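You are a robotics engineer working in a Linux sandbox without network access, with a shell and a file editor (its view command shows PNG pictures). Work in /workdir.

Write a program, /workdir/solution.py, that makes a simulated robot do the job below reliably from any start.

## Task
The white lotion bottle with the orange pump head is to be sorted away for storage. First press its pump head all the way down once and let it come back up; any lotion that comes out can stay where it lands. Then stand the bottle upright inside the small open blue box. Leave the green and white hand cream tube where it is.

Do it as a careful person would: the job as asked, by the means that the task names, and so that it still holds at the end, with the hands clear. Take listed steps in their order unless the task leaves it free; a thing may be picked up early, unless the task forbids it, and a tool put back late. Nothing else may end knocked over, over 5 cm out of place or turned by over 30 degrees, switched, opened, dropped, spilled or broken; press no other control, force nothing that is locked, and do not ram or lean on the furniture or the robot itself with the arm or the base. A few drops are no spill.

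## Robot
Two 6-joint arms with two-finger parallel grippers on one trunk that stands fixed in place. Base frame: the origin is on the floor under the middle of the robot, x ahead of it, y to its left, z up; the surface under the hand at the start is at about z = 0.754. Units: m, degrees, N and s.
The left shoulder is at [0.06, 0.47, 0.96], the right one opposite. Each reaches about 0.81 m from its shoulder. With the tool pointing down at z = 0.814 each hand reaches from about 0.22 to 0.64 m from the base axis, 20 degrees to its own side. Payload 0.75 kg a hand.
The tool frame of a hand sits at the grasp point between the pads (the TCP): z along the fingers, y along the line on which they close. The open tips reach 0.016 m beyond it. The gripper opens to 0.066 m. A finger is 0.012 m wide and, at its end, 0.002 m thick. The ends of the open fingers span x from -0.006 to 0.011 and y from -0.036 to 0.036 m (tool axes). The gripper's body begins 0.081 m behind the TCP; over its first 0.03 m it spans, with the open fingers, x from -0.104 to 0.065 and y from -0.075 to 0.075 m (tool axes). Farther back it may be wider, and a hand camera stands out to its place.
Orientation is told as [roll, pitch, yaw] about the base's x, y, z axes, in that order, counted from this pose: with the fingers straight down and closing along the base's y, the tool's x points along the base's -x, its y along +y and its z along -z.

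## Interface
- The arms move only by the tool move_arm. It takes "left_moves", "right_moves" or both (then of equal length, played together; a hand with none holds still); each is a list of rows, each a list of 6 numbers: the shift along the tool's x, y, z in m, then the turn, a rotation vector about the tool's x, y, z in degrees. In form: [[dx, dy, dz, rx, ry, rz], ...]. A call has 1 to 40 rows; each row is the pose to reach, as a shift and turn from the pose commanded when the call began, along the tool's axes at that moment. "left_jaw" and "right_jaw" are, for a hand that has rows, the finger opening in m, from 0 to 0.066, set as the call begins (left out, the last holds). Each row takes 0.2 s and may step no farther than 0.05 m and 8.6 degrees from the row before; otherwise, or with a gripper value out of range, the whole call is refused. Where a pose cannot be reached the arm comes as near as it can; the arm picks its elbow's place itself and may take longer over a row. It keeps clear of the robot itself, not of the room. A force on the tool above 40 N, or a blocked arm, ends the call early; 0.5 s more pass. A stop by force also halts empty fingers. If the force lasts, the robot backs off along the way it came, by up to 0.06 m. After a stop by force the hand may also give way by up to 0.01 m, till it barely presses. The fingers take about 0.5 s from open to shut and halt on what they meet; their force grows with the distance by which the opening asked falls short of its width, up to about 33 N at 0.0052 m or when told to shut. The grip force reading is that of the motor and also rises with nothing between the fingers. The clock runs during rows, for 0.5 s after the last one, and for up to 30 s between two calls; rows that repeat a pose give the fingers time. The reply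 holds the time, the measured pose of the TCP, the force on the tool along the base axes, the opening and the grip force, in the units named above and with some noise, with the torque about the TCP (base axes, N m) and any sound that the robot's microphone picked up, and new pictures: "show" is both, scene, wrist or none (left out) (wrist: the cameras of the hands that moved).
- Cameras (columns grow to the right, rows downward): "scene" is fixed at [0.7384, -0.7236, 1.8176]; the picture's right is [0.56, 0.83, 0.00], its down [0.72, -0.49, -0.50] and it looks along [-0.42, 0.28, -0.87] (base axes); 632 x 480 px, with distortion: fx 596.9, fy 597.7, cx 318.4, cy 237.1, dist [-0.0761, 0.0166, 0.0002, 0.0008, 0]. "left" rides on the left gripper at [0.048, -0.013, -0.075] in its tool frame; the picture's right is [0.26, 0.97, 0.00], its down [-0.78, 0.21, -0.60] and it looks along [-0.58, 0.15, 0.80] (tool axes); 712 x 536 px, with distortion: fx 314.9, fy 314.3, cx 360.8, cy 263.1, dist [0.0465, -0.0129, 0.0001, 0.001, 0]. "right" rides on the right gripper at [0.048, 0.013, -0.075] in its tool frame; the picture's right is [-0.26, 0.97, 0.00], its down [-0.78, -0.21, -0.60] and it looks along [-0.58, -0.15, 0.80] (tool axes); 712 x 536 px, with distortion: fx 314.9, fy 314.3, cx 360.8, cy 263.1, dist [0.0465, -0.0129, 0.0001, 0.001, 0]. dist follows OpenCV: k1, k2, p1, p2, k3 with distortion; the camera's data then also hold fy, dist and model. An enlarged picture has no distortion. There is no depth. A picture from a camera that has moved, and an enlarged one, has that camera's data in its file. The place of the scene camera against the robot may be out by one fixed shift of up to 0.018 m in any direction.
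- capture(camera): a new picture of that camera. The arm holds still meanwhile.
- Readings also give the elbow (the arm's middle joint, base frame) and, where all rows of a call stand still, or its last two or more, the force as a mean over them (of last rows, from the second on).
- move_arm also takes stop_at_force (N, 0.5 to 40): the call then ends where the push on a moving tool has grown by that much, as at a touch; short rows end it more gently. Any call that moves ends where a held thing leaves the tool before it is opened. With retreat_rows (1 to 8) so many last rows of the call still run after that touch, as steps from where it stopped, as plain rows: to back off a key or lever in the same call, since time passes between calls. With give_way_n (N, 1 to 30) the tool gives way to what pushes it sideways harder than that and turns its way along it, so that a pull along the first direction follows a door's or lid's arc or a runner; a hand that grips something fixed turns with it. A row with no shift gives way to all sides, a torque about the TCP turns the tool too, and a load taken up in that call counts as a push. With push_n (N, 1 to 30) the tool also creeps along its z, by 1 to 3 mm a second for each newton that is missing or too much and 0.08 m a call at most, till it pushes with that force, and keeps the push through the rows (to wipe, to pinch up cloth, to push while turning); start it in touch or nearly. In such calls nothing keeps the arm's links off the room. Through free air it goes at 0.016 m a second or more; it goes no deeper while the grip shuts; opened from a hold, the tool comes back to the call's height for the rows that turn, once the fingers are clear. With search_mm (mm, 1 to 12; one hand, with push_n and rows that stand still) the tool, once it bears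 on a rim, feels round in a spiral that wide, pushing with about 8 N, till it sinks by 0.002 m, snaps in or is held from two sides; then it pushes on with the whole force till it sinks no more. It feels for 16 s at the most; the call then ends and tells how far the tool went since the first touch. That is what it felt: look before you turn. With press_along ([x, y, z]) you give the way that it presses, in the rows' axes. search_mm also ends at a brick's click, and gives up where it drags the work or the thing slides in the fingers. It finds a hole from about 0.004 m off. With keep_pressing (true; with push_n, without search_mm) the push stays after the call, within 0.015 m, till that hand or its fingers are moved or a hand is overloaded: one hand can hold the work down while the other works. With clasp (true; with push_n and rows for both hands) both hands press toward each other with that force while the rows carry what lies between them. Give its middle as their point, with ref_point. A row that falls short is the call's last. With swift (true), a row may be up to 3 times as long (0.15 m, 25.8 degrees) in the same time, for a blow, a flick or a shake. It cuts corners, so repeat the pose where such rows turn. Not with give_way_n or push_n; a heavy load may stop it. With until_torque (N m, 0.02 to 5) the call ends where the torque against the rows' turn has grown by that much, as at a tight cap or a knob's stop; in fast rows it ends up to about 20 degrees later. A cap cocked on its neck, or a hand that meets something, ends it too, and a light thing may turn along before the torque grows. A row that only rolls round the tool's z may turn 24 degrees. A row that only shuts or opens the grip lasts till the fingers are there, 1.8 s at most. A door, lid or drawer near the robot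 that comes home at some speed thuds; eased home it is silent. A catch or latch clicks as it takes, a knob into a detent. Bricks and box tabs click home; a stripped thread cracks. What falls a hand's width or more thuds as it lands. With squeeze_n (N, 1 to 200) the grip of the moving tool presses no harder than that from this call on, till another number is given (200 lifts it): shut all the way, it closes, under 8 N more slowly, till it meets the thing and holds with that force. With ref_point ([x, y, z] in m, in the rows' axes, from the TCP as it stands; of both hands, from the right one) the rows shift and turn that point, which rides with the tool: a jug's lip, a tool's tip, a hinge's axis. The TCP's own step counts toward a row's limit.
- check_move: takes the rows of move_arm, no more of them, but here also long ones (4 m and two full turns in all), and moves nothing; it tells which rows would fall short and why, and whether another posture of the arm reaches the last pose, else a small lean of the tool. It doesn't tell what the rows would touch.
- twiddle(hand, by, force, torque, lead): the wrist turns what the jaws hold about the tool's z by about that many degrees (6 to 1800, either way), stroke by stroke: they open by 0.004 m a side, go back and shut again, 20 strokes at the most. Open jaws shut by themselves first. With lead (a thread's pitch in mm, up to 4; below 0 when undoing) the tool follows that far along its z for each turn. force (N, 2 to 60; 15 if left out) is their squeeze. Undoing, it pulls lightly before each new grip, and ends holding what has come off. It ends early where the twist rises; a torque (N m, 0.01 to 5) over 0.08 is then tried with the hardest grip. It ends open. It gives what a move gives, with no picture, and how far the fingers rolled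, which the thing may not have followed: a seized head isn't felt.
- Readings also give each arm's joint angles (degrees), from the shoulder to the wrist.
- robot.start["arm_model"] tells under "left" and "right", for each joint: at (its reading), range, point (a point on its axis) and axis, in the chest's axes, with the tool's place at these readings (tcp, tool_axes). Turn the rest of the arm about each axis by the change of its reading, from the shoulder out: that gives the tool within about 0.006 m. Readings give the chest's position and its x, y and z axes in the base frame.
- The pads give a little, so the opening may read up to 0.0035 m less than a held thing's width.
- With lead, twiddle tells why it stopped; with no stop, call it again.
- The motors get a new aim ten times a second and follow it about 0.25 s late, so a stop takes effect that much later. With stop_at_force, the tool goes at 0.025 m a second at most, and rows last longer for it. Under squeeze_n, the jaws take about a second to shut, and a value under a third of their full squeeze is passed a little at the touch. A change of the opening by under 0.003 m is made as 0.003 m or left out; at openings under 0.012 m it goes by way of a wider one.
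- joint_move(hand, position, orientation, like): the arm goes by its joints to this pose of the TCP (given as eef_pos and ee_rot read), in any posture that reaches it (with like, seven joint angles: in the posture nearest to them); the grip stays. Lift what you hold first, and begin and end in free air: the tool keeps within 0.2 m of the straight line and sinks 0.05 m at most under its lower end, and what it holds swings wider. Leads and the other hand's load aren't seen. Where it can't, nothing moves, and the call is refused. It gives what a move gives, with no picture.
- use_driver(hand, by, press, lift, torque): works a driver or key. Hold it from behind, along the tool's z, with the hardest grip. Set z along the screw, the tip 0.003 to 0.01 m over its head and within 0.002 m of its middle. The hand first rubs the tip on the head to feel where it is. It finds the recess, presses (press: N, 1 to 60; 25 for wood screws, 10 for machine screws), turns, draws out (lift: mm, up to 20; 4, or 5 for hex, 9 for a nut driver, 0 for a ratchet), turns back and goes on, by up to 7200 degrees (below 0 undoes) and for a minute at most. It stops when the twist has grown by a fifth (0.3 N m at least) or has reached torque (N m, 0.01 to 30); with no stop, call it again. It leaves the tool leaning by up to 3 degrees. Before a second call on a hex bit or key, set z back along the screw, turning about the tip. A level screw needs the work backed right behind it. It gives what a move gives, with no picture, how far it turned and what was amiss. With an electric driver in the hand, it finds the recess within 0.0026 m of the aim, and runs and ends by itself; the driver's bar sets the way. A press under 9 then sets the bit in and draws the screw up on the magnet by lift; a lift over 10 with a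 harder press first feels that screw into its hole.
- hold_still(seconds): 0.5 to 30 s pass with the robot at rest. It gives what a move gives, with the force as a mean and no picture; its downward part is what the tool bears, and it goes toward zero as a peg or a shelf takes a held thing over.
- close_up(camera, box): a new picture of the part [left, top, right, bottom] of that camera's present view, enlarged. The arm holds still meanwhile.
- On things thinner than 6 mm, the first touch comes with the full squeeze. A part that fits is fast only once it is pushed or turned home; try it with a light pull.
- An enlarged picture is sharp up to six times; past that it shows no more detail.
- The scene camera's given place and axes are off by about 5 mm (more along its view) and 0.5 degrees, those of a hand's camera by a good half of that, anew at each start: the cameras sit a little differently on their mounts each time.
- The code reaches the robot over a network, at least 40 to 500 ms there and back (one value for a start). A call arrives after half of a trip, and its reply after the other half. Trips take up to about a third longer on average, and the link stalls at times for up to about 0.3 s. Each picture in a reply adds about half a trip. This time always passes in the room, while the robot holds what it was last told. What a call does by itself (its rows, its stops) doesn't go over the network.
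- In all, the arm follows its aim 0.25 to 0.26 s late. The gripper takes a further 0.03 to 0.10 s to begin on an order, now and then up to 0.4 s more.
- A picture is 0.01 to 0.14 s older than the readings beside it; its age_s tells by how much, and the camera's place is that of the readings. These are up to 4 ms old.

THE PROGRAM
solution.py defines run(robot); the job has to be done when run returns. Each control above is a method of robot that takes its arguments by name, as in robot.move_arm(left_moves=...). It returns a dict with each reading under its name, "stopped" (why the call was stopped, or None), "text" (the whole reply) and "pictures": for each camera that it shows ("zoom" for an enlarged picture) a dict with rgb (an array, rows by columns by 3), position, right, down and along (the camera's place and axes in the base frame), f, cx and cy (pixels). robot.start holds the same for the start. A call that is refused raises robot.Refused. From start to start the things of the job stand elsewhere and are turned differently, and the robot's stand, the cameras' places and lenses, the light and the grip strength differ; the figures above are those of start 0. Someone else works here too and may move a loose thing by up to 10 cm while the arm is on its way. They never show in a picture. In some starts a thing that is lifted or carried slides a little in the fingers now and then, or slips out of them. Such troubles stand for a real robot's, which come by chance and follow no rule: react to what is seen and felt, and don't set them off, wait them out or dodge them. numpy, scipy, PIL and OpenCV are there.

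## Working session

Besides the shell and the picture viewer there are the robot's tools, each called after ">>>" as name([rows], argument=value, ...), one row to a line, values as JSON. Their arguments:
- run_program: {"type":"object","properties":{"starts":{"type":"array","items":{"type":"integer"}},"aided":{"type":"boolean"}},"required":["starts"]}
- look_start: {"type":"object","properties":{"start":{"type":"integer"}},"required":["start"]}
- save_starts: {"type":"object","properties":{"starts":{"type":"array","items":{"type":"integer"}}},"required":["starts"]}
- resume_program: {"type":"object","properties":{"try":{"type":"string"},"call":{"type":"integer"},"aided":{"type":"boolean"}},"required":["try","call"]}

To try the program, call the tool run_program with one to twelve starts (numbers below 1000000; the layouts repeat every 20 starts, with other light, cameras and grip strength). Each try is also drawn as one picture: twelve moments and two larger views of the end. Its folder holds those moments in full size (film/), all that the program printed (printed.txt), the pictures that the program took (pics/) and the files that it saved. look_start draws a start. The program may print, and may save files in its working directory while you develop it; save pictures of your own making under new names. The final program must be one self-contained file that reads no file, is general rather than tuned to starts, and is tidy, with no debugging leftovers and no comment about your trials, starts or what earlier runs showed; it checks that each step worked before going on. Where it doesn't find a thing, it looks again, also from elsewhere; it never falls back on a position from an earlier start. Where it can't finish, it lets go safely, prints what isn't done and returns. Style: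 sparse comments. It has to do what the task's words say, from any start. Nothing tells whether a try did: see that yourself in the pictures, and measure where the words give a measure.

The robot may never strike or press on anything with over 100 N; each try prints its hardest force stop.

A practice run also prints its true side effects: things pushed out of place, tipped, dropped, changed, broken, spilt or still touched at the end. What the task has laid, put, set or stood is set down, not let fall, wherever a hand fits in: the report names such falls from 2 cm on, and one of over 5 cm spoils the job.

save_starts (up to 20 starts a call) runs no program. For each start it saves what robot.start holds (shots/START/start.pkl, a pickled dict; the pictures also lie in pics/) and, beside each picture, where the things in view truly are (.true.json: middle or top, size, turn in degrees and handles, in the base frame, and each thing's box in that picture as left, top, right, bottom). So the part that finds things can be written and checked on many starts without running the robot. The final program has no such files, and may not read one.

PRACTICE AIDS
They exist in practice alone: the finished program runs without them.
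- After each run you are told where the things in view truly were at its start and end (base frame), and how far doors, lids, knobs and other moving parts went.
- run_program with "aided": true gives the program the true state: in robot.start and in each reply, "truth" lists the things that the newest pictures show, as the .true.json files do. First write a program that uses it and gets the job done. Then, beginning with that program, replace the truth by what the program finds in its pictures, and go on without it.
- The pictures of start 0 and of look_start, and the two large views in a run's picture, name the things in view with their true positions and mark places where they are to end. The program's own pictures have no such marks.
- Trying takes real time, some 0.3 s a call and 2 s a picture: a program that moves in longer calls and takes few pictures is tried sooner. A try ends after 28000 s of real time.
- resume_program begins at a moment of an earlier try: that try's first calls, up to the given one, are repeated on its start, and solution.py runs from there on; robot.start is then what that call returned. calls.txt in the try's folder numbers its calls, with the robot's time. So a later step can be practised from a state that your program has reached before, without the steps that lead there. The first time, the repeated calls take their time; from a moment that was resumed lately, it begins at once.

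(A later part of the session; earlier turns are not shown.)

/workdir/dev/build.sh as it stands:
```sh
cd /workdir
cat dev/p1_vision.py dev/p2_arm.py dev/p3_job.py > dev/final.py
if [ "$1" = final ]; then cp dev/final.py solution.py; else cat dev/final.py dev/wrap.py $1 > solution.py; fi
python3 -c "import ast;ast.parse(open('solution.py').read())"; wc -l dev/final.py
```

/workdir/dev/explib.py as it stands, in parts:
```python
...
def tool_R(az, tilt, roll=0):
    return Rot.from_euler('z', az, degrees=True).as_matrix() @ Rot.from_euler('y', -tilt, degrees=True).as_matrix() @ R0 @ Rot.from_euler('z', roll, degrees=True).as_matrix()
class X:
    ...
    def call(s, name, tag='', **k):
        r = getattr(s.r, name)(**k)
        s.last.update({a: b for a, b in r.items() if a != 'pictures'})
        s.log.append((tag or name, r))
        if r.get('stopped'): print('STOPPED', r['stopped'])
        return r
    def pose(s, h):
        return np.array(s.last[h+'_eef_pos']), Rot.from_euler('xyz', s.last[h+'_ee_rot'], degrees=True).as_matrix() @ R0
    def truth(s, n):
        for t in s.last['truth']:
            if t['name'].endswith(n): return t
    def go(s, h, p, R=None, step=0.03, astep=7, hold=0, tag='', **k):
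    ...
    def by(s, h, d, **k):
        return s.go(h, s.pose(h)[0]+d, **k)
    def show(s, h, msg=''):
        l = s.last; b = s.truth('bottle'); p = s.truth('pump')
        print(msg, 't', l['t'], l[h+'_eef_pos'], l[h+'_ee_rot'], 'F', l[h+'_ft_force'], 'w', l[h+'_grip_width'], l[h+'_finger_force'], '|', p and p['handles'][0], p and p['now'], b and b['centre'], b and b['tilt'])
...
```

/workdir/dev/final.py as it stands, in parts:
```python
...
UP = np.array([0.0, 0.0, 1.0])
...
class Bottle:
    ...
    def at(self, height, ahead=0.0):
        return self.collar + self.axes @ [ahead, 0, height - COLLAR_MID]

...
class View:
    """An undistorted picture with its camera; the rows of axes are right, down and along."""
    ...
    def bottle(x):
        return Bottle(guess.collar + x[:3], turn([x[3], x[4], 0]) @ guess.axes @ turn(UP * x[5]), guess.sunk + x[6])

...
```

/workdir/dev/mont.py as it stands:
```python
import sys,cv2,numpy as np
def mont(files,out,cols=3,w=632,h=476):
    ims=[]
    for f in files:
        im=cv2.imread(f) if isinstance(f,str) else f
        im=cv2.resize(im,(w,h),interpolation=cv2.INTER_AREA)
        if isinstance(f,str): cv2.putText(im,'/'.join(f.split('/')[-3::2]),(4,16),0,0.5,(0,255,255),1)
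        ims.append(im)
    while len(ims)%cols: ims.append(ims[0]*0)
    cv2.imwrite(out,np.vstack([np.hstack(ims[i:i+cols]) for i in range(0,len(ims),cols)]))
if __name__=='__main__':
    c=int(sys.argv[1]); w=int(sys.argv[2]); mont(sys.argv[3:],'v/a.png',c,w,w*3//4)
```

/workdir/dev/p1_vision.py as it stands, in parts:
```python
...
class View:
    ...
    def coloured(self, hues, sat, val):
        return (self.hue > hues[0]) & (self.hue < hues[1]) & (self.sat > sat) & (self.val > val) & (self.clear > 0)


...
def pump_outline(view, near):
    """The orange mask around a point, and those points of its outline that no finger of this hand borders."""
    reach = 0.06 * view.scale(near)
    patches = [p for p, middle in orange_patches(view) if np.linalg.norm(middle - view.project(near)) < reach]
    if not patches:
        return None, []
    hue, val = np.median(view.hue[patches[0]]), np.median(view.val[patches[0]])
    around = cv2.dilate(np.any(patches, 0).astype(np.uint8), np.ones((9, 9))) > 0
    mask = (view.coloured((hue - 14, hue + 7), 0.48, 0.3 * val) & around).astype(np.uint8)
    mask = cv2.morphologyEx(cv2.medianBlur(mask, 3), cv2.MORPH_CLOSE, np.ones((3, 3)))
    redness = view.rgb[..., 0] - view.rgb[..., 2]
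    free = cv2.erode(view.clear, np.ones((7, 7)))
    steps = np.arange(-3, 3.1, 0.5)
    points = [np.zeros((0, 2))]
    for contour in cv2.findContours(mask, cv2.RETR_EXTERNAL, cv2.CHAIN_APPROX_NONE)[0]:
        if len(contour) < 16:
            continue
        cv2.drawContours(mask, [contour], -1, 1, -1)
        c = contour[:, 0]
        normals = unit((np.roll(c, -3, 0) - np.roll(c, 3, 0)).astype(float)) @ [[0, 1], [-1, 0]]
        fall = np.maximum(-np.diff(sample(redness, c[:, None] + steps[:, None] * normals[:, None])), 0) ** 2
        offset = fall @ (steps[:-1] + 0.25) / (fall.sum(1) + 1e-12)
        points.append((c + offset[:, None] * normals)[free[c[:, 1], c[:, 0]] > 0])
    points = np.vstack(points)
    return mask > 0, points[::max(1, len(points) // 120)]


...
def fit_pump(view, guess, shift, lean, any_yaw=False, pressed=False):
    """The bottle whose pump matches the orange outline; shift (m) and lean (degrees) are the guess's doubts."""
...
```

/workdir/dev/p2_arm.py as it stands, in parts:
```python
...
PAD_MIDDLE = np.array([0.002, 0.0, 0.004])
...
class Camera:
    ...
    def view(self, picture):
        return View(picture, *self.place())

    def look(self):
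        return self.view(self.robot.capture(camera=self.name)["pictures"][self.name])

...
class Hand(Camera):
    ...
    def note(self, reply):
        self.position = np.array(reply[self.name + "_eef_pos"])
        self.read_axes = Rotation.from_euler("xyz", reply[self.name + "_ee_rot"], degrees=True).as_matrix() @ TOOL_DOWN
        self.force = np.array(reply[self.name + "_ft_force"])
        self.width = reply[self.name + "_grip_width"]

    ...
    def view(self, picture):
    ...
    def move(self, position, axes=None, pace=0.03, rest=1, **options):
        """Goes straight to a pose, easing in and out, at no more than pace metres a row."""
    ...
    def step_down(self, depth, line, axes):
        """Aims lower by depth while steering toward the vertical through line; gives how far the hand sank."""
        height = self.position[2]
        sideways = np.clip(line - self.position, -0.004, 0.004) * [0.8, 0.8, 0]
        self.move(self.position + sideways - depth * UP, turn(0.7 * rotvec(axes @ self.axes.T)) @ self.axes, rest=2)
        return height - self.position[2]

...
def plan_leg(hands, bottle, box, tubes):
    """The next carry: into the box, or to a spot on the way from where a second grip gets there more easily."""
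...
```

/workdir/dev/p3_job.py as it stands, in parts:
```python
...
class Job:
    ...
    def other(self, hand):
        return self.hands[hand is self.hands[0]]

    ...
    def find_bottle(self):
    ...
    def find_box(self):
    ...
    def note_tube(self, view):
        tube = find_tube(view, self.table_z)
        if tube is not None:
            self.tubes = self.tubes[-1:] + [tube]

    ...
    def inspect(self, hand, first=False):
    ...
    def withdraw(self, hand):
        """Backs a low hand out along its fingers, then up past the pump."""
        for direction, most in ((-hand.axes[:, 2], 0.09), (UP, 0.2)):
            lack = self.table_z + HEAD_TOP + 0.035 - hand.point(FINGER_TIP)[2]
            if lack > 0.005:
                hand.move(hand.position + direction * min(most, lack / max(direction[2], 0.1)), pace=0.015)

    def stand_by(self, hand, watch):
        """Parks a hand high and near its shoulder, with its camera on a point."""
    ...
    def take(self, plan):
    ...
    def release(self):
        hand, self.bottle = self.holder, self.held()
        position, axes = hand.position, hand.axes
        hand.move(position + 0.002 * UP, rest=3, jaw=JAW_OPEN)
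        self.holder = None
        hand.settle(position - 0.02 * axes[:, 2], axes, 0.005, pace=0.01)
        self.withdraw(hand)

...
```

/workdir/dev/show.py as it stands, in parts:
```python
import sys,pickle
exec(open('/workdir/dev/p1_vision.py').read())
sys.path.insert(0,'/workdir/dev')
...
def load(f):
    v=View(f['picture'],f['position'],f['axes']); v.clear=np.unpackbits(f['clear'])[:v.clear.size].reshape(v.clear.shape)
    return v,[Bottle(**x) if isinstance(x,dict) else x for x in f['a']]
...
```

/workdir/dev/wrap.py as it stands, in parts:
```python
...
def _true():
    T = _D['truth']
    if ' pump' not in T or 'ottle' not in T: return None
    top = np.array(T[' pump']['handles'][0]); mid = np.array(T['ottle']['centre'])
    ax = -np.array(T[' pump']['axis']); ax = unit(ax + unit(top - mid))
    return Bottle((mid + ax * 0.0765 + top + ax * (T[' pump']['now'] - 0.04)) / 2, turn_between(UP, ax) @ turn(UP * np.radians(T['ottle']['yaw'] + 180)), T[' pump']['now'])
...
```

>>> resume_program(try="005_start1", call=136, aided=true)

```text
start 1: the program ran to its end; ended at 137 s after 12 calls; force stops 1, the hardest at 40 N; side effects: none; picture: runs/006_start1/film.png
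truly, at the start (base frame, m): body lotion pump bottle pump middle [0.365, 0.04, 0.944], slid to -0.0 (shut 0.0, open 0.013); body lotion pump bottle middle [0.359, 0.048, 0.834], turned 128.0 degrees; card box top [0.549, 0.0, 0.75], turned -25.0 degrees; hand cream tube middle [0.305, 0.154, 0.816], turned -51.0 degrees
truly, at the end (base frame, m): body lotion pump bottle pump middle [0.357, 0.042, 0.944], slid to -0.0 (shut 0.0, open 0.013); body lotion pump bottle middle [0.355, 0.052, 0.834], turned 97.0 degrees; card box top [0.549, 0.0, 0.75], turned -25.0 degrees; hand cream tube middle [0.305, 0.154, 0.816], turned -51.0 degrees; gift box middle [0.549, 0.0, 0.772], turned -25.0 degrees
truly, parts that move: body lotion pump bottle pump slides from 0 (shut) to 13 (open) mm: -0 at the start, -0 to 13 on the way, -0 at the end
dict_keys(['stopped', 'text', 't', 'left_eef_pos', 'left_ee_rot', 'left_ft_force', 'left_wrist_torque', 'left_grip_width', 'left_finger_force', 'left_joint angles', 'left_elbow', 'right_eef_pos', 'right_ee_rot', 'right_ft_force', 'right_wrist_torque', 'right_grip_width', 'right_finger_force', 'right_joint angles', 'right_elbow', "left joints allow a turn about the tool's z of", 'chest position', 'chest axes', 'stops so far', 'truth', 'pictures', 'arm_model'])
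begin t 124.5 [0.3581, 0.0506, 0.9175] [-1.1, -44.8, -83.3] F [-9.2, 11.3, 1.6] w 0.0659 0.0 | [0.359, 0.048, 0.951] -0.0 [0.359, 0.048, 0.834] 0
shut t 126.1 [0.3582, 0.0505, 0.9174] [-1.2, -44.7, -83.2] F [-10.1, 11.0, 1.7] w 0.0324 21.7 | [0.359, 0.048, 0.951] -0.0 [0.359, 0.048, 0.834] 0
shut t 127.5 [0.3582, 0.0505, 0.9174] [-1.2, -44.7, -83.2] F [-9.9, 11.4, 1.2] w 0.0324 22.2 | [0.359, 0.048, 0.951] -0.0 [0.359, 0.048, 0.834] 0
up t 128.6 [0.3582, 0.0514, 0.9174] [-1.2, -43.7, -83.5] F [-3.0, 4.8, -4.9] w 0.0324 22.1 | [0.358, 0.049, 0.951] -0.0 [0.358, 0.049, 0.834] 0
up t 129.5 [0.3576, 0.0526, 0.9175] [-2.5, -42.7, -82.2] F [-1.4, 0.7, -12.2] w 0.0324 21.2 | [0.359, 0.05, 0.951] -0.0 [0.356, 0.051, 0.835] 1
up t 130.5 [0.3572, 0.0515, 0.9356] [-2.4, -43.3, -82.1] F [-0.9, 1.0, -1.3] w 0.0173 21.6 | [0.356, 0.061, 0.951] 0.0 [0.356, 0.062, 0.835] 1
up t 131.5 [0.3565, 0.0526, 0.9369] [-3.0, -42.3, -81.9] F [-1.7, -1.2, -8.6] w 0.0169 21.7 | [0.355, 0.061, 0.953] -0.0 [0.355, 0.064, 0.836] 1
up t 132.5 [0.356, 0.0534, 0.9502] [-3.0, -42.3, -81.7] F [-0.5, -0.5, -14.9] w 0.0169 22.3 | [0.355, 0.062, 0.966] -0.0 [0.354, 0.064, 0.85] 1
STOPPED stopped in row 2 (left hand): the held thing left the tool; the commanded pose is now the measured one
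up t 134.1 [0.3575, 0.0503, 0.9722] [-2.2, -43.5, -82.3] F [1.2, -1.6, 1.6] w 0.0 16.6 | [0.355, 0.052, 0.951] -0.0 [0.355, 0.052, 0.834] 0
up t 135.1 [0.3566, 0.0516, 0.9738] [-3.3, -42.5, -81.7] F [-4.1, 2.9, -7.6] w 0.0 15.9 | [0.355, 0.052, 0.951] -0.0 [0.355, 0.052, 0.834] 0
up t 136.1 [0.3569, 0.052, 0.9814] [-3.7, -42.2, -81.5] F [-2.0, -0.5, -8.5] w 0.0 16.5 | [0.355, 0.052, 0.951] -0.0 [0.355, 0.052, 0.834] 0
up t 137.1 [0.3568, 0.0527, 0.9943] [-3.7, -42.2, -81.2] F [-1.0, 0.4, -9.3] w 0.0 16.1 | [0.355, 0.052, 0.951] -0.0 [0.355, 0.052, 0.834] 0
```

```bash
cd /workdir; ls runs/006_start1/pics; python3 dev/mont.py 2 712 $(ls runs/006_start1/pics/*left.png | tail -5 | head -4)
```

```text
161_left.json
161_left.png
164_left.json
164_left.png
166_left.json
166_left.png
168_left.json
168_left.png
170_left.json
170_left.png
```

View /workdir/v/a.png

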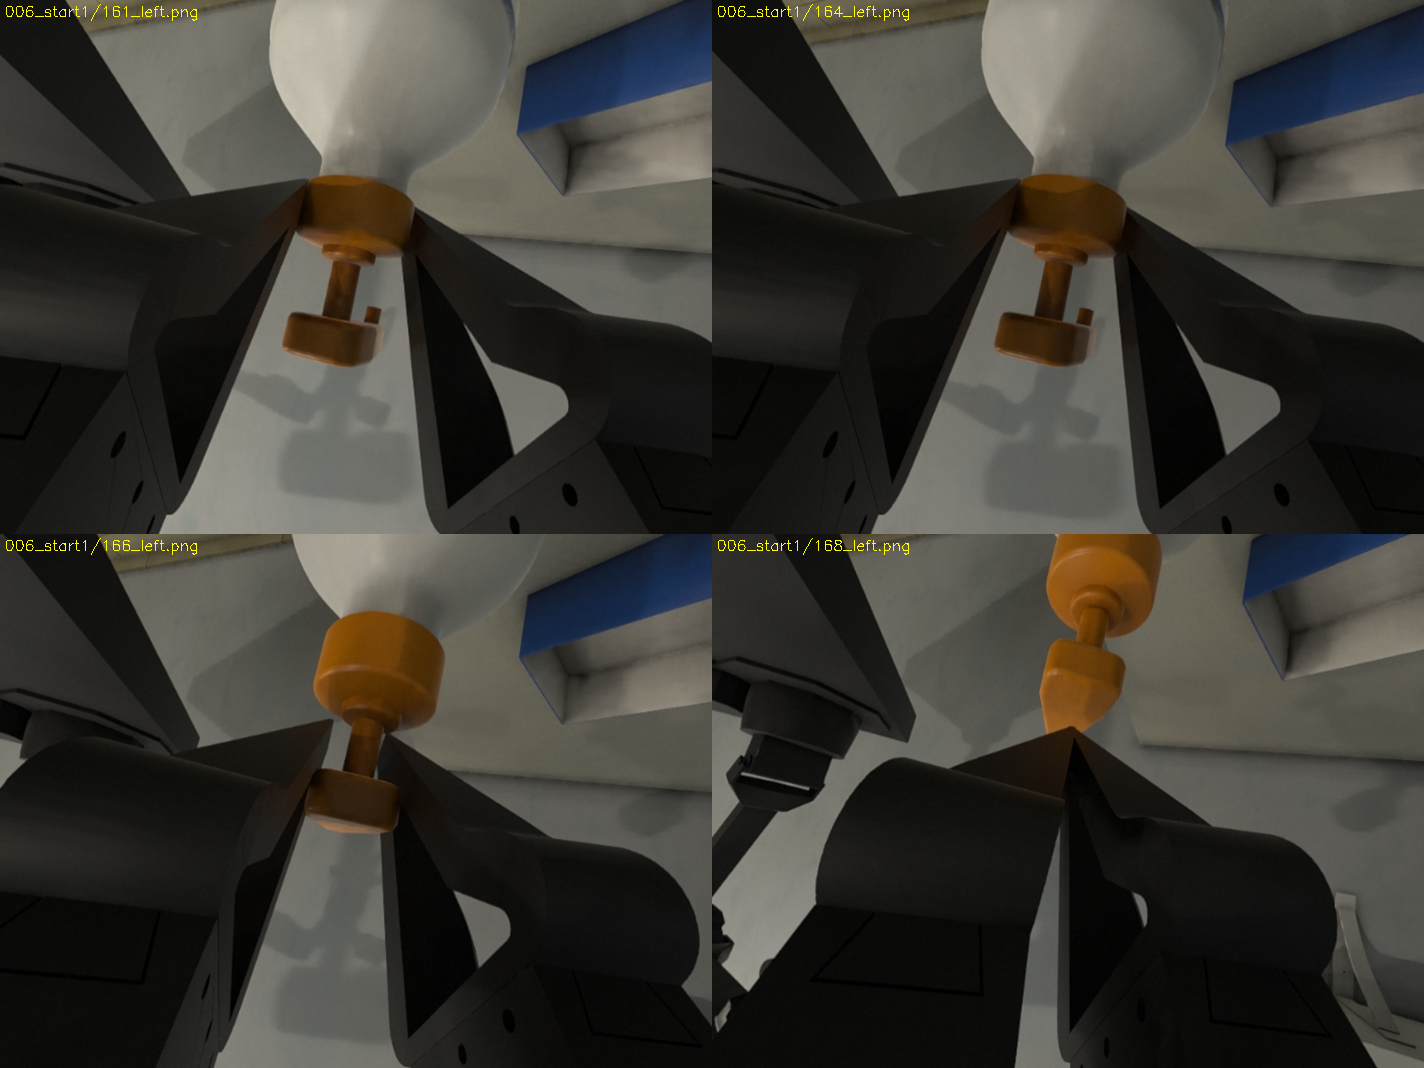

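```bash
cd /workdir; cat > dev/e3.py <<'E'
def trial(x, h, tilt, pad, err, az=None):
    c = np.array(x.truth('pump')['handles'][0]) - [0, 0, 0.04] + err
    az = x.truth('bottle')['yaw'] + 180 if az is None else az
    az = (az + 180) % 360 - 180
    R = tool_R(az, tilt)
    print('--- tilt', tilt, 'pad', pad, 'az', az)
    p = c - R @ pad
    x.go(h, p - 0.07 * R[:, 2], R, hold=2, jaw=0.066); x.go(h, p - 0.07 * R[:, 2], R, hold=1)
    for k in range(3):
        if np.linalg.norm(x.pose(h)[0] - p) > 0.0015: x.go(h, p, R, step=0.015, hold=1)
    print('miss', x.pose(h)[0] - p)
    x.by(h, [0, 0, 0], hold=4, jaw=0); x.show(h, 'shut')
    x.by(h, [0, 0, 0.045], step=0.008, hold=1); x.show(h, 'up')
    x.call('hold_still', seconds=2); x.show(h, 'wait')
    x.by(h, [0, 0, -0.045], step=0.008, hold=1); x.show(h, 'down')
    x.by(h, [0, 0, 0], hold=3, jaw=0.066)
    x.by(h, -0.08 * R[:, 2], step=0.015)
def run(robot):
    x = X(robot); h = 'left'
    x.call('hold_still', seconds=0.5)
    err = np.array([-1, 1.3, 2.2]) / 1000
    for tilt, pad in ((45, [2, 0, 4]), (45, [2, 0, 4]), (45, [2, 0, 4]), (45, [0, 0, -2]), (25, [2, 0, 4]), (5, [2, 0, 0]), (45, [2, 0, 4])):
        trial(x, h, tilt, np.array(pad) / 1000, err)
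E
cat dev/explib.py dev/e3.py > solution.py
```

```text
(no output)
```

>>> resume_program(try="005_start1", call=136, aided=true)

```text
start 1: the program ran to its end; ended at 251 s after 76 calls; force stops 0; side effects: none; picture: runs/007_start1/film.png
truly, at the start (base frame, m): body lotion pump bottle pump middle [0.365, 0.04, 0.944], slid to -0.0 (shut 0.0, open 0.013); body lotion pump bottle middle [0.359, 0.048, 0.834], turned 128.0 degrees; card box top [0.549, 0.0, 0.75], turned -25.0 degrees; hand cream tube middle [0.305, 0.154, 0.816], turned -51.0 degrees
truly, at the end (base frame, m): body lotion pump bottle pump middle [0.392, 0.003, 0.944], slid to -0.0 (shut 0.0, open 0.013); body lotion pump bottle middle [0.386, 0.011, 0.834], turned 130.0 degrees; card box top [0.549, 0.0, 0.75], turned -25.0 degrees; hand cream tube middle [0.305, 0.154, 0.816], turned -51.0 degrees; gift box middle [0.549, 0.0, 0.772], turned -25.0 degrees
truly, parts that move: body lotion pump bottle pump slides from 0 (shut) to 13 (open) mm: -0 at the start, -0 to 4.7 on the way, -0 at the end
0.9127] [-0.2, -45.4, -49.4] F [-4.5, 9.7, 1.0] w 0.0324 22.1 | [0.365, 0.028, 0.952] -0.0 [0.368, 0.031, 0.835] 2
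up t 187.3 [0.3708, 0.0329, 0.9281] [0.1, -41.9, -50.0] F [-1.0, 1.1, -14.1] w 0.0324 21.8 | [0.364, 0.028, 0.967] -0.0 [0.367, 0.033, 0.851] 3
wait t 189.8 [0.371, 0.0327, 0.9284] [0.1, -41.9, -50.0] F [-1.1, 0.2, -14.7] w 0.0324 22.0 | [0.364, 0.028, 0.968] -0.0 [0.367, 0.032, 0.851] 3
down t 191.8 [0.375, 0.0277, 0.9127] [-0.2, -44.9, -49.7] F [1.5, -3.9, 2.4] w 0.0324 21.9 | [0.366, 0.024, 0.952] -0.0 [0.372, 0.024, 0.835] 3
--- tilt 25 pad [0.002 0.    0.004] az -50.0
miss [ 0.0009 -0.0005 -0.0009]
shut t 202.9 [0.3773, 0.0248, 0.9169] [0.1, -24.9, -50.0] F [-8.4, 11.5, -0.1] w 0.0324 21.6 | [0.373, 0.02, 0.951] -0.0 [0.375, 0.022, 0.835] 1
up t 204.9 [0.3766, 0.027, 0.9341] [0.4, -21.9, -50.1] F [-1.8, 1.3, -14.2] w 0.0324 22.3 | [0.374, 0.02, 0.969] -0.0 [0.372, 0.027, 0.852] 3
wait t 207.4 [0.3766, 0.027, 0.9341] [0.4, -21.9, -50.1] F [0.0, -1.1, -13.1] w 0.0324 22.2 | [0.374, 0.02, 0.969] -0.0 [0.372, 0.027, 0.852] 3
down t 209.4 [0.3796, 0.0215, 0.919] [0.0, -25.0, -50.2] F [1.6, -3.0, 3.0] w 0.0324 21.4 | [0.376, 0.017, 0.953] -0.0 [0.378, 0.018, 0.837] 1
--- tilt 5 pad [0.002 0.    0.   ] az -51.0
miss [ 0.     -0.0001 -0.0017]
shut t 221.5 [0.3796, 0.0199, 0.9117] [0.0, -4.9, -51.0] F [-4.8, 5.9, 1.0] w 0.0328 22.2 | [0.374, 0.016, 0.951] -0.0 [0.377, 0.018, 0.835] 2
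up t 223.4 [0.3789, 0.0238, 0.942] [0.1, -3.1, -50.9] F [-12.9, 17.4, -10.7] w 0.032 22.3 | [0.374, 0.021, 0.968] -0.0 [0.375, 0.023, 0.852] 1
wait t 226.0 [0.3789, 0.0238, 0.9421] [0.1, -3.1, -50.9] F [-12.7, 17.5, -10.5] w 0.032 21.5 | [0.374, 0.021, 0.968] -0.0 [0.375, 0.023, 0.852] 1
down t 227.9 [0.3852, 0.019, 0.9246] [0.0, -6.2, -50.7] F [10.6, -14.3, 19.2] w 0.032 21.8 | [0.381, 0.015, 0.951] -0.0 [0.38, 0.018, 0.835] 1
--- tilt 45 pad [0.002 0.    0.004] az -51.0
miss [ 0.0005 -0.001   0.0013]
shut t 240.2 [0.3802, 0.0228, 0.9186] [0.0, -45.1, -50.2] F [-2.5, 6.2, 2.5] w 0.0324 21.7 | [0.375, 0.016, 0.951] -0.0 [0.378, 0.018, 0.835] 2
up t 242.2 [0.3788, 0.0246, 0.9306] [0.7, -41.6, -51.1] F [0.3, 1.5, -15.9] w 0.0324 22.1 | [0.374, 0.018, 0.963] -0.0 [0.377, 0.022, 0.847] 2
wait t 244.8 [0.3788, 0.0246, 0.9306] [0.7, -41.6, -51.1] F [0.0, 0.8, -14.8] w 0.0324 21.6 | [0.374, 0.018, 0.963] -0.0 [0.377, 0.022, 0.847] 2
down t 246.8 [0.3824, 0.0184, 0.9189] [0.6, -45.0, -51.1] F [2.0, -1.6, 5.7] w 0.0324 22.1 | [0.376, 0.013, 0.952] -0.0 [0.381, 0.012, 0.835] 3
```

```bash
cd /workdir; cat runs/007_start1/printed.txt | head -26
```

```text
--- tilt 45 pad [0.002 0.    0.004] az -52.0
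miss [ 0.0002 -0.0004  0.0006]
shut t 132.9 [0.3575, 0.0495, 0.918] [-0.2, -45.0, -52.2] F [-4.8, 6.9, 2.2] w 0.0328 21.9 | [0.352, 0.042, 0.952] -0.0 [0.356, 0.045, 0.835] 2
up t 134.8 [0.3553, 0.0496, 0.9402] [-0.5, -42.7, -51.8] F [0.2, 1.2, -6.4] w 0.0198 21.8 | [0.35, 0.047, 0.952] -0.0 [0.354, 0.049, 0.835] 2
wait t 137.4 [0.3553, 0.0497, 0.9402] [-0.5, -42.6, -51.8] F [-0.1, 1.3, -5.1] w 0.0198 21.8 | [0.35, 0.047, 0.952] -0.0 [0.354, 0.049, 0.835] 2
down t 139.3 [0.3631, 0.0417, 0.9345] [-0.6, -47.3, -51.8] F [1.9, -3.7, 12.8] w 0.0198 22.0 | [0.357, 0.039, 0.947] 0.0047 [0.36, 0.04, 0.835] 2
--- tilt 45 pad [0.002 0.    0.004] az -51.0
miss [ 0.0016 -0.0013  0.0019]
shut t 150.4 [0.3635, 0.0429, 0.9198] [-0.1, -45.6, -50.7] F [-4.4, 5.2, 3.4] w 0.0324 22.2 | [0.357, 0.037, 0.951] -0.0 [0.36, 0.04, 0.835] 2
up t 152.4 [0.3609, 0.0469, 0.9332] [0.4, -42.0, -51.0] F [0.6, 0.4, -15.4] w 0.0324 22.2 | [0.355, 0.042, 0.965] -0.0 [0.358, 0.045, 0.849] 2
wait t 154.9 [0.361, 0.0469, 0.9333] [0.4, -42.0, -51.0] F [0.8, 0.1, -15.0] w 0.0324 22.2 | [0.355, 0.042, 0.965] -0.0 [0.358, 0.045, 0.849] 2
down t 156.9 [0.3649, 0.0408, 0.9199] [0.3, -45.5, -51.2] F [-0.1, -0.9, 5.2] w 0.0324 21.9 | [0.358, 0.036, 0.952] -0.0 [0.363, 0.035, 0.835] 3
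--- tilt 45 pad [0.002 0.    0.004] az -51.0
miss [ 0.0005 -0.0002 -0.    ]
shut t 168.6 [0.3676, 0.0384, 0.9169] [-0.1, -45.2, -50.6] F [2.6, -2.8, 5.6] w 0.0328 21.5 | [0.362, 0.031, 0.951] -0.0 [0.365, 0.033, 0.835] 2
up t 170.5 [0.3647, 0.0424, 0.9359] [0.4, -42.4, -51.1] F [0.0, 2.0, -4.7] w 0.0187 21.7 | [0.36, 0.038, 0.952] -0.0 [0.363, 0.041, 0.835] 2
wait t 173.1 [0.3647, 0.0424, 0.9359] [0.4, -42.4, -51.1] F [-0.3, 2.1, -4.6] w 0.0187 21.8 | [0.36, 0.038, 0.952] -0.0 [0.363, 0.041, 0.835] 2
down t 175.0 [0.3731, 0.033, 0.9342] [0.1, -47.4, -51.0] F [1.9, -4.5, 15.4] w 0.0187 22.5 | [0.367, 0.029, 0.951] 0.0009 [0.369, 0.032, 0.835] 2
--- tilt 45 pad [ 0.     0.    -0.002] az -50.0
miss [ 0.001  -0.0007 -0.0002]
shut t 185.3 [0.3733, 0.0332, 0.9127] [-0.2, -45.4, -49.4] F [-4.5, 9.7, 1.0] w 0.0324 22.1 | [0.365, 0.028, 0.952] -0.0 [0.368, 0.031, 0.835] 2
up t 187.3 [0.3708, 0.0329, 0.9281] [0.1, -41.9, -50.0] F [-1.0, 1.1, -14.1] w 0.0324 21.8 | [0.364, 0.028, 0.967] -0.0 [0.367, 0.033, 0.851] 3
wait t 189.8 [0.371, 0.0327, 0.9284] [0.1, -41.9, -50.0] F [-1.1, 0.2, -14.7] w 0.0324 22.0 | [0.364, 0.028, 0.968] -0.0 [0.367, 0.032, 0.851] 3
down t 191.8 [0.375, 0.0277, 0.9127] [-0.2, -44.9, -49.7] F [1.5, -3.9, 2.4] w 0.0324 21.9 | [0.366, 0.024, 0.952] -0.0 [0.372, 0.024, 0.835] 3
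--- tilt 25 pad [0.002 0.    0.004] az -50.0
miss [ 0.0009 -0.0005 -0.0009]
```

```bash
cd /workdir; cat > dev/t6.py <<'E'
exec(open('/workdir/dev/show.py').read().split("if __name__")[0])
ims=[]
for run,c in (('005_start16',57),('005_start1',139)):
    F=pickle.load(open(f'/workdir/runs/{run}/fits.pkl','rb')); f=[f for f in F if f['call']==c][0]
    v,a=load(f)
    sl=np.s_[150:430,260:480]
    def cm(x): return cv2.applyColorMap((np.clip(x,0,1)*255).astype(np.uint8),cv2.COLORMAP_JET)
    ims+=[np.ascontiguousarray((v.rgb[sl][...,::-1]*400).clip(0,255).astype(np.uint8)),cm(v.hue[sl]/60),cm(v.sat[sl]),cm((v.rgb[...,0]-v.rgb[...,1])[sl]/(v.val[sl]+.02)*2)]
    if c==57: print(v.rgb[350,390]*255,v.hue[350,390],v.sat[350,390],v.rgb[350,400]*255,v.sat[350,400])
mont(ims,'/workdir/v/a.png',4,330,420)
E
python3 dev/t6.py
```

```text
[70.1 53.2 41.2] 24.879383 0.41261443 [77.7 60.2 46.9] 0.39692807
```

View /workdir/v/a.png

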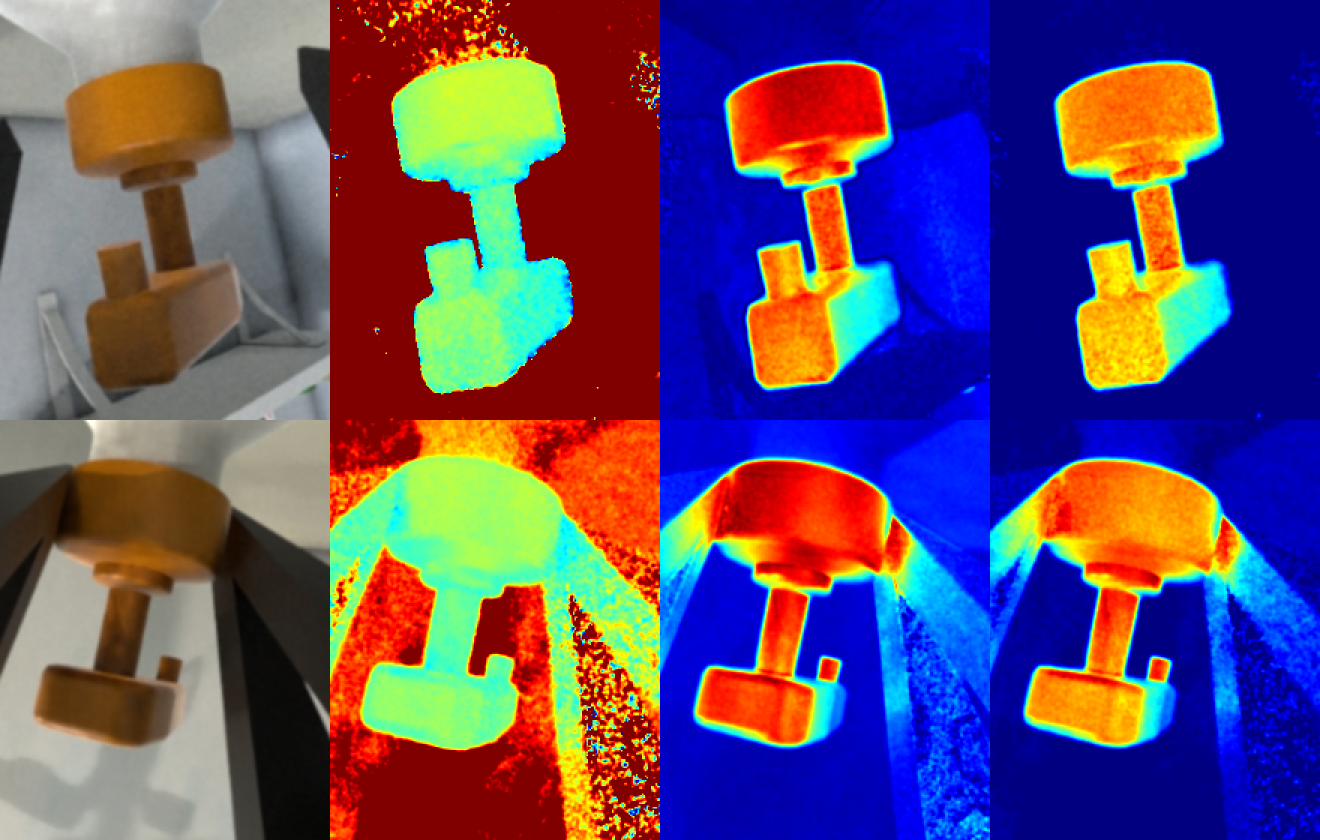

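```bash
cd /workdir; cat > dev/t6.py <<'E'
exec(open('/workdir/dev/show.py').read().split("if __name__")[0])
ims=[]
for s in range(20):
    st=pickle.load(open(f'/workdir/shots/{s}/start.pkl','rb')); p=st['pictures']['scene']
    v=View(p,p['position'],np.eye(3))
    warm=(v.rgb[...,0]-v.rgb[...,1])/(v.val+.02)
    im=np.ascontiguousarray((v.rgb[...,::-1]*300).clip(0,255).astype(np.uint8))
    im[(warm>0.12)&(v.val>.1)]=(255,0,255)
    ims.append(im)
mont(ims,'/workdir/v/a.png',5,316,240)
E
python3 dev/t6.py
```

```text
(no output)
```

View /workdir/v/a.png

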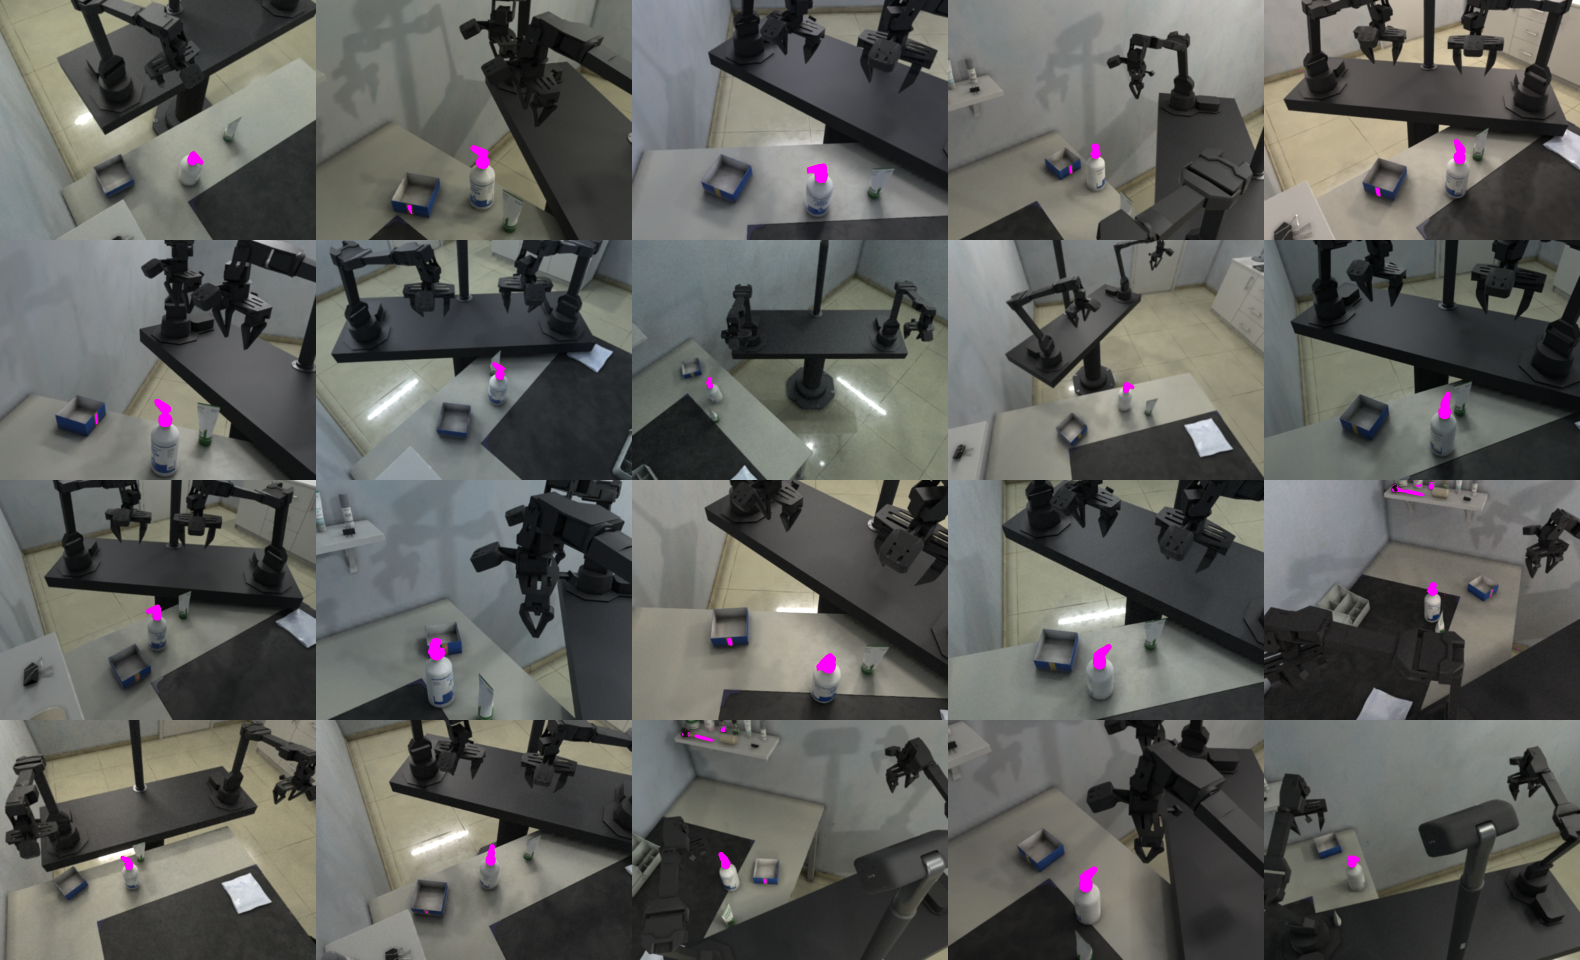

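```bash
cd /workdir; cat > dev/t7.py <<'E'
exec(open('/workdir/dev/show.py').read().split("if __name__")[0])
out={}
for run in sys.argv[2:]:
    F=pickle.load(open(f'/workdir/runs/{run}/fits.pkl','rb'))
    for i,f in enumerate(F[:45]):
        if f['kind']!='pump': continue
        v,a=load(f); r=fit_pump(v,*a,**f['k'])
        out[run,i,f['call']]=None if r is None else (r.quality,r.collar*1000,r.lean,r.sunk*1000,f['truth'][' pump']['now']*1000)
pickle.dump(out,open('/tmp/%s.pkl'%sys.argv[1],'wb'))
if sys.argv[1]!='old':
    old=pickle.load(open('/tmp/old.pkl','rb'))
    for k in out:
        if out[k] and old.get(k): print(k,'q %.2f -> %.2f'%(old[k][0],out[k][0]),out[k][1]-old[k][1],'lean %.1f %.1f'%(old[k][2],out[k][2]),'sunk %.1f %.1f true %.1f'%(old[k][3],out[k][3],out[k][4]))
E
python3 dev/t7.py old 005_start1 005_start16
python3 - <<'E'
p='/workdir/dev/p1_vision.py'; s=open(p).read()
old=s[s.index("    around = cv2.dilate(np.any(patches"):s.index("    mask = cv2.morphologyEx(cv2.medianBlur")]
new='''    apart = cv2.distanceTransform((~np.any(patches, 0)).astype(np.uint8), cv2.DIST_L2, 3)
    sheen = (view.rgb[..., 0] - view.rgb[..., 1] > 0.15 * view.val) & view.coloured((5, hue + 3), 0.2, 0.5 * val)
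    mask = view.coloured((hue - 14, hue + 7), 0.48, 0.3 * val) & (apart < 4.5)
    wide = cv2.morphologyEx((sheen & ~mask & (apart < reach / 7)).astype(np.uint8), cv2.MORPH_OPEN, np.ones((3, 3)))
    mask = mask.astype(np.uint8) | wide
'''
open(p,'w').write(s.replace(old,new))
E
python3 dev/t7.py new 005_start1 005_start16
```

```text
('005_start1', 0, 2) q 0.98 -> 0.98 [0. 0. 0.] lean 0.5 0.5 sunk 0.0 0.0 true -0.0
('005_start1', 1, 5) q 0.96 -> 0.96 [0. 0. 0.] lean 0.4 0.4 sunk 0.0 0.0 true -0.0
('005_start1', 2, 9) q 0.98 -> 0.98 [0. 0. 0.] lean 1.1 1.1 sunk 0.0 0.0 true -0.0
('005_start1', 3, 11) q 0.98 -> 0.98 [0. 0. 0.] lean 0.1 0.1 sunk 0.0 0.0 true -0.0
('005_start1', 4, 19) q 0.98 -> 0.98 [0. 0. 0.] lean 0.7 0.7 sunk 3.1 3.1 true 6.0
('005_start1', 5, 21) q 0.98 -> 0.98 [0. 0. 0.] lean 0.6 0.6 sunk 3.4 3.4 true 7.0
('005_start1', 6, 23) q 0.98 -> 0.98 [0. 0. 0.] lean 0.6 0.6 sunk 4.1 4.1 true 7.4
('005_start1', 7, 25) q 0.97 -> 0.97 [0. 0. 0.] lean 0.7 0.7 sunk 8.7 8.7 true 9.3
('005_start1', 8, 27) q 0.98 -> 0.98 [0. 0. 0.] lean 0.9 0.9 sunk 9.0 9.0 true 9.3
('005_start1', 9, 29) q 0.98 -> 0.98 [0. 0. 0.] lean 0.7 0.7 sunk 10.4 10.4 true 10.4
('005_start1', 10, 31) q 0.98 -> 0.98 [0. 0. 0.] lean 0.9 0.9 sunk 11.5 11.5 true 11.0
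('005_start1', 11, 33) q 0.98 -> 0.98 [0. 0. 0.] lean 0.7 0.7 sunk 9.6 9.6 true 12.1
('005_start1', 12, 35) q 0.98 -> 0.98 [0. 0. 0.] lean 0.8 0.8 sunk 10.7 10.7 true 13.0
('005_start1', 13, 37) q 0.97 -> 0.97 [0. 0. 0.] lean 0.8 0.8 sunk 10.7 10.7 true 13.0
('005_start1', 14, 44) q 0.89 -> 0.89 [0. 0. 0.] lean 0.5 0.5 sunk 0.0 0.0 true -0.0
('005_start1', 15, 48) q 0.97 -> 0.97 [0. 0. 0.] lean 1.2 1.2 sunk 0.0 0.0 true -0.0
('005_start1', 16, 52) q 0.97 -> 0.97 [0. 0. 0.] lean 0.4 0.4 sunk 0.0 0.0 true -0.0
('005_start1', 17, 54) q 0.97 -> 0.97 [0. 0. 0.] lean 0.6 0.6 sunk 0.0 0.0 true -0.0
('005_start1', 18, 62) q 0.98 -> 0.98 [0. 0. 0.] lean 0.5 0.5 sunk 2.9 2.9 true 6.9
('005_start1', 19, 64) q 0.98 -> 0.98 [0. 0. 0.] lean 0.6 0.6 sunk 4.4 4.4 true 8.2
('005_start1', 20, 66) q 0.98 -> 0.98 [0. 0. 0.] lean 0.6 0.6 sunk 5.7 5.7 true 8.8
('005_start1', 21, 68) q 0.98 -> 0.98 [0. 0. 0.] lean 0.6 0.6 sunk 5.8 5.8 true 9.0
('005_start1', 22, 70) q 0.98 -> 0.98 [0. 0. 0.] lean 0.5 0.5 sunk 8.5 8.5 true 10.4
('005_start1', 23, 72) q 0.98 -> 0.98 [0. 0. 0.] lean 0.8 0.8 sunk 10.7 10.7 true 11.7
('005_start1', 24, 74) q 0.98 -> 0.98 [0. 0. 0.] lean 0.6 0.6 sunk 11.7 11.7 true 12.7
('005_start1', 25, 76) q 0.98 -> 0.98 [0. 0. 0.] lean 0.6 0.6 sunk 9.4 9.4 true 13.0
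('005_start1', 26, 86) q 0.88 -> 0.88 [0. 0. 0.] lean 0.5 0.5 sunk 0.0 0.0 true -0.0
('005_start1', 27, 89) q 0.96 -> 0.96 [0. 0. 0.] lean 0.6 0.6 sunk 0.0 0.0 true -0.0
('005_start1', 28, 93) q 0.98 -> 0.98 [0. 0. 0.] lean 0.5 0.5 sunk 0.0 0.0 true -0.0
('005_start1', 29, 101) q 0.98 -> 0.98 [0. 0. 0.] lean 0.4 0.4 sunk 2.4 2.4 true 6.4
('005_start1', 30, 103) q 0.98 -> 0.98 [0. 0. 0.] lean 0.6 0.6 sunk 5.1 5.1 true 8.3
('005_start1', 31, 105) q 0.98 -> 0.98 [0. 0. 0.] lean 0.5 0.5 sunk 8.2 8.2 true 9.5
('005_start1', 32, 107) q 0.98 -> 0.98 [0. 0. 0.] lean 0.5 0.5 sunk 8.0 8.0 true 9.5
('005_start1', 33, 109) q 0.98 -> 0.98 [0. 0. 0.] lean 0.6 0.6 sunk 10.3 10.3 true 10.3
('005_start1', 34, 111) q 0.98 -> 0.98 [0. 0. 0.] lean 0.6 0.6 sunk 11.5 11.5 true 11.2
('005_start1', 35, 119) q 0.98 -> 0.98 [0. 0. 0.] lean 0.3 0.3 sunk 0.0 0.0 true -0.0
('005_start1', 38, 122) q 0.97 -> 0.97 [0. 0. 0.] lean 0.5 0.5 sunk 0.0 0.0 true -0.0
('005_start1', 40, 128) q 0.94 -> 0.94 [0. 0. 0.] lean 0.2 0.2 sunk 0.0 0.0 true -0.0
('005_start1', 41, 130) q 0.92 -> 0.93 [ 0. -0. -0.] lean 0.1 0.1 sunk 0.0 0.0 true -0.0
('005_start1', 42, 133) q 0.90 -> 0.95 [ 0.  -0.1 -0. ] lean 0.4 0.2 sunk 0.0 0.0 true -0.0
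('005_start1', 43, 135) q 0.82 -> 0.93 [0. 0. 0.] lean 0.1 0.3 sunk 0.0 0.0 true -0.0
('005_start1', 44, 137) q 0.76 -> 0.87 [-0.   0.1  0. ] lean 0.1 0.2 sunk 0.0 0.0 true -0.0
('005_start16', 0, 2) q 0.91 -> 0.97 [0.3 0.  0.6] lean 0.4 0.5 sunk 0.0 0.0 true -0.0
('005_start16', 1, 5) q 0.97 -> 0.97 [0. 0. 0.] lean 1.7 1.7 sunk 0.0 0.0 true -0.0
('005_start16', 2, 7) q 0.98 -> 0.98 [0. 0. 0.] lean 0.2 0.2 sunk -0.0 -0.0 true -0.0
('005_start16', 3, 18) q 0.98 -> 0.98 [0. 0. 0.] lean 0.1 0.1 sunk 7.7 7.7 true 7.8
('005_start16', 4, 20) q 0.98 -> 0.98 [0. 0. 0.] lean 0.1 0.1 sunk 8.7 8.7 true 8.7
('005_start16', 5, 22) q 0.98 -> 0.98 [0. 0. 0.] lean 0.1 0.1 sunk 11.1 11.1 true 11.1
('005_start16', 6, 24) q 0.98 -> 0.98 [0. 0. 0.] lean 0.1 0.1 sunk 11.1 11.1 true 11.1
('005_start16', 7, 26) q 0.98 -> 0.98 [0. 0. 0.] lean 0.2 0.2 sunk 12.8 12.8 true 12.9
('005_start16', 8, 28) q 0.98 -> 0.98 [0. 0. 0.] lean 0.2 0.2 sunk 12.9 12.9 true 12.9
('005_start16', 9, 30) q 0.98 -> 0.98 [0. 0. 0.] lean 0.2 0.2 sunk 13.0 13.0 true 13.0
('005_start16', 10, 39) q 0.97 -> 0.97 [0. 0. 0.] lean 0.2 0.2 sunk -0.0 -0.0 true -0.0
('005_start16', 13, 42) q 0.91 -> 0.97 [0.3 0.1 0.6] lean 0.4 0.6 sunk -0.0 -0.0 true -0.0
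('005_start16', 15, 50) q 0.95 -> 0.95 [0. 0. 0.] lean 2.2 2.2 sunk -0.0 -0.0 true -0.0
('005_start16', 16, 53) q 0.85 -> 0.94 [-0.1 -0.   0. ] lean 0.2 0.6 sunk -0.0 -0.0 true -0.0
('005_start16', 17, 55) q 0.70 -> 0.86 [-0.2  0.   0.1] lean 0.1 0.3 sunk -0.0 -0.0 true -0.0
('005_start16', 18, 57) q 0.58 -> 0.86 [-0.2  0.   0.3] lean 0.4 0.4 sunk -0.0 -0.0 true -0.0
('005_start16', 19, 57) q 0.08 -> 0.09 [ 2.1 -0.3  0.5] lean 4.3 5.7 sunk -0.0 -0.0 true -0.0
('005_start16', 20, 61) q 0.96 -> 0.97 [0.4 0.1 0.8] lean 0.5 0.6 sunk 0.0 0.0 true -0.0
('005_start16', 23, 64) q 0.96 -> 0.97 [0.2 0.  0.4] lean 0.5 0.6 sunk 0.0 0.0 true -0.0
('005_start16', 25, 69) q 0.96 -> 0.96 [0. 0. 0.] lean 0.1 0.1 sunk 0.0 0.0 true -0.0
('005_start16', 26, 73) q 0.92 -> 0.94 [-0.1 -0.   0. ] lean 0.1 0.4 sunk 0.0 0.0 true -0.0
('005_start16', 27, 76) q 0.69 -> 0.86 [-0.   0.   0.1] lean 0.1 0.2 sunk 0.0 0.0 true -0.0
('005_start16', 28, 78) q 0.56 -> 0.82 [ 0. -0.  0.] lean 0.3 0.1 sunk 0.0 0.0 true -0.0
('005_start16', 29, 78) q 0.07 -> 0.06 [-6.8  2.9 -3.3] lean 6.5 3.0 sunk 0.0 0.0 true -0.0
('005_start16', 30, 82) q 0.94 -> 0.97 [0.4 0.1 0.7] lean 0.4 0.6 sunk 0.0 0.0 true -0.0
('005_start16', 33, 85) q 0.94 -> 0.98 [0.3 0.1 0.6] lean 0.4 0.6 sunk 0.0 0.0 true -0.0
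('005_start16', 35, 90) q 0.96 -> 0.96 [0. 0. 0.] lean 0.2 0.2 sunk 0.0 0.0 true -0.0
('005_start16', 36, 93) q 0.93 -> 0.95 [-0.1  0.   0. ] lean 0.4 0.5 sunk 0.0 0.0 true -0.0
('005_start16', 37, 95) q 0.70 -> 0.87 [-0.1  0.   0.1] lean 0.2 0.5 sunk 0.0 0.0 true -0.0
('005_start16', 38, 97) q 0.57 -> 0.84 [-0.   0.   0.1] lean 0.1 0.3 sunk -0.0 0.0 true -0.0
('005_start16', 39, 97) q 0.06 -> 0.16 [ 1.1 -2.8  7.7] lean 7.2 5.9 sunk 0.0 0.0 true -0.0
('005_start16', 40, 101) q 0.95 -> 0.97 [0.2 0.  0.4] lean 0.5 0.6 sunk 0.0 0.0 true -0.0
('005_start16', 43, 104) q 0.95 -> 0.97 [ 0.1 -0.   0.1] lean 0.5 0.5 sunk 0.0 0.0 true -0.0
```

```bash
cd /workdir; cat > dev/x1.py <<'E'

def _run(robot):
    job = Job(robot); job.find_bottle(); job.find_box(); job.note_tube(job.scene.look())
    first = True
    for k in range(8):
        PAD_MIDDLE[:] = [[0.002, 0, 0.004], [0.0, 0, -0.004]][k % 2]
        for attempt in range(3):
            plan, final = plan_leg(job.hands, job.bottle, job.box, job.tubes)
            if first: job.stand_by(job.other(plan.hand), plan.path[-1]); first = False
            try: job.take(plan); break
            except Setback as s: print(s); job.withdraw(plan.hand)
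        h = plan.hand; job.table_z = job.bottle.at(0)[2]
        p0, ax, z0, w0 = h.position, h.axes, _true().collar[2], h.width
        try:
            h.move(h.position + 0.05 * UP, pace=0.012)
        except Setback as s: print(s)
        w1, f1 = h.width, h.force[2]; d1 = (h.position[2] - p0[2], _true().collar[2] - z0)
        r = robot.hold_still(seconds=4); h.note(r)
        print(h.name[0], plan.tilt, job.grip.collar * 1000, 'w', w0, w1, h.width, 'N', r[h.name + '_finger_force'], 'Fz', f1, 'rose', np.array(d1) * 1000, '%.1f' % ((_true().collar[2] - z0) * 1000))
        for _ in range(12):
            if _true().collar[2] < z0 + 0.001 and h.force[2] > -3: break
            h.step_down(0.008, p0, ax)
        job.release(); job.inspect(h, True)
E
sh dev/build.sh dev/x1.py
```

```text
972 dev/final.py
```

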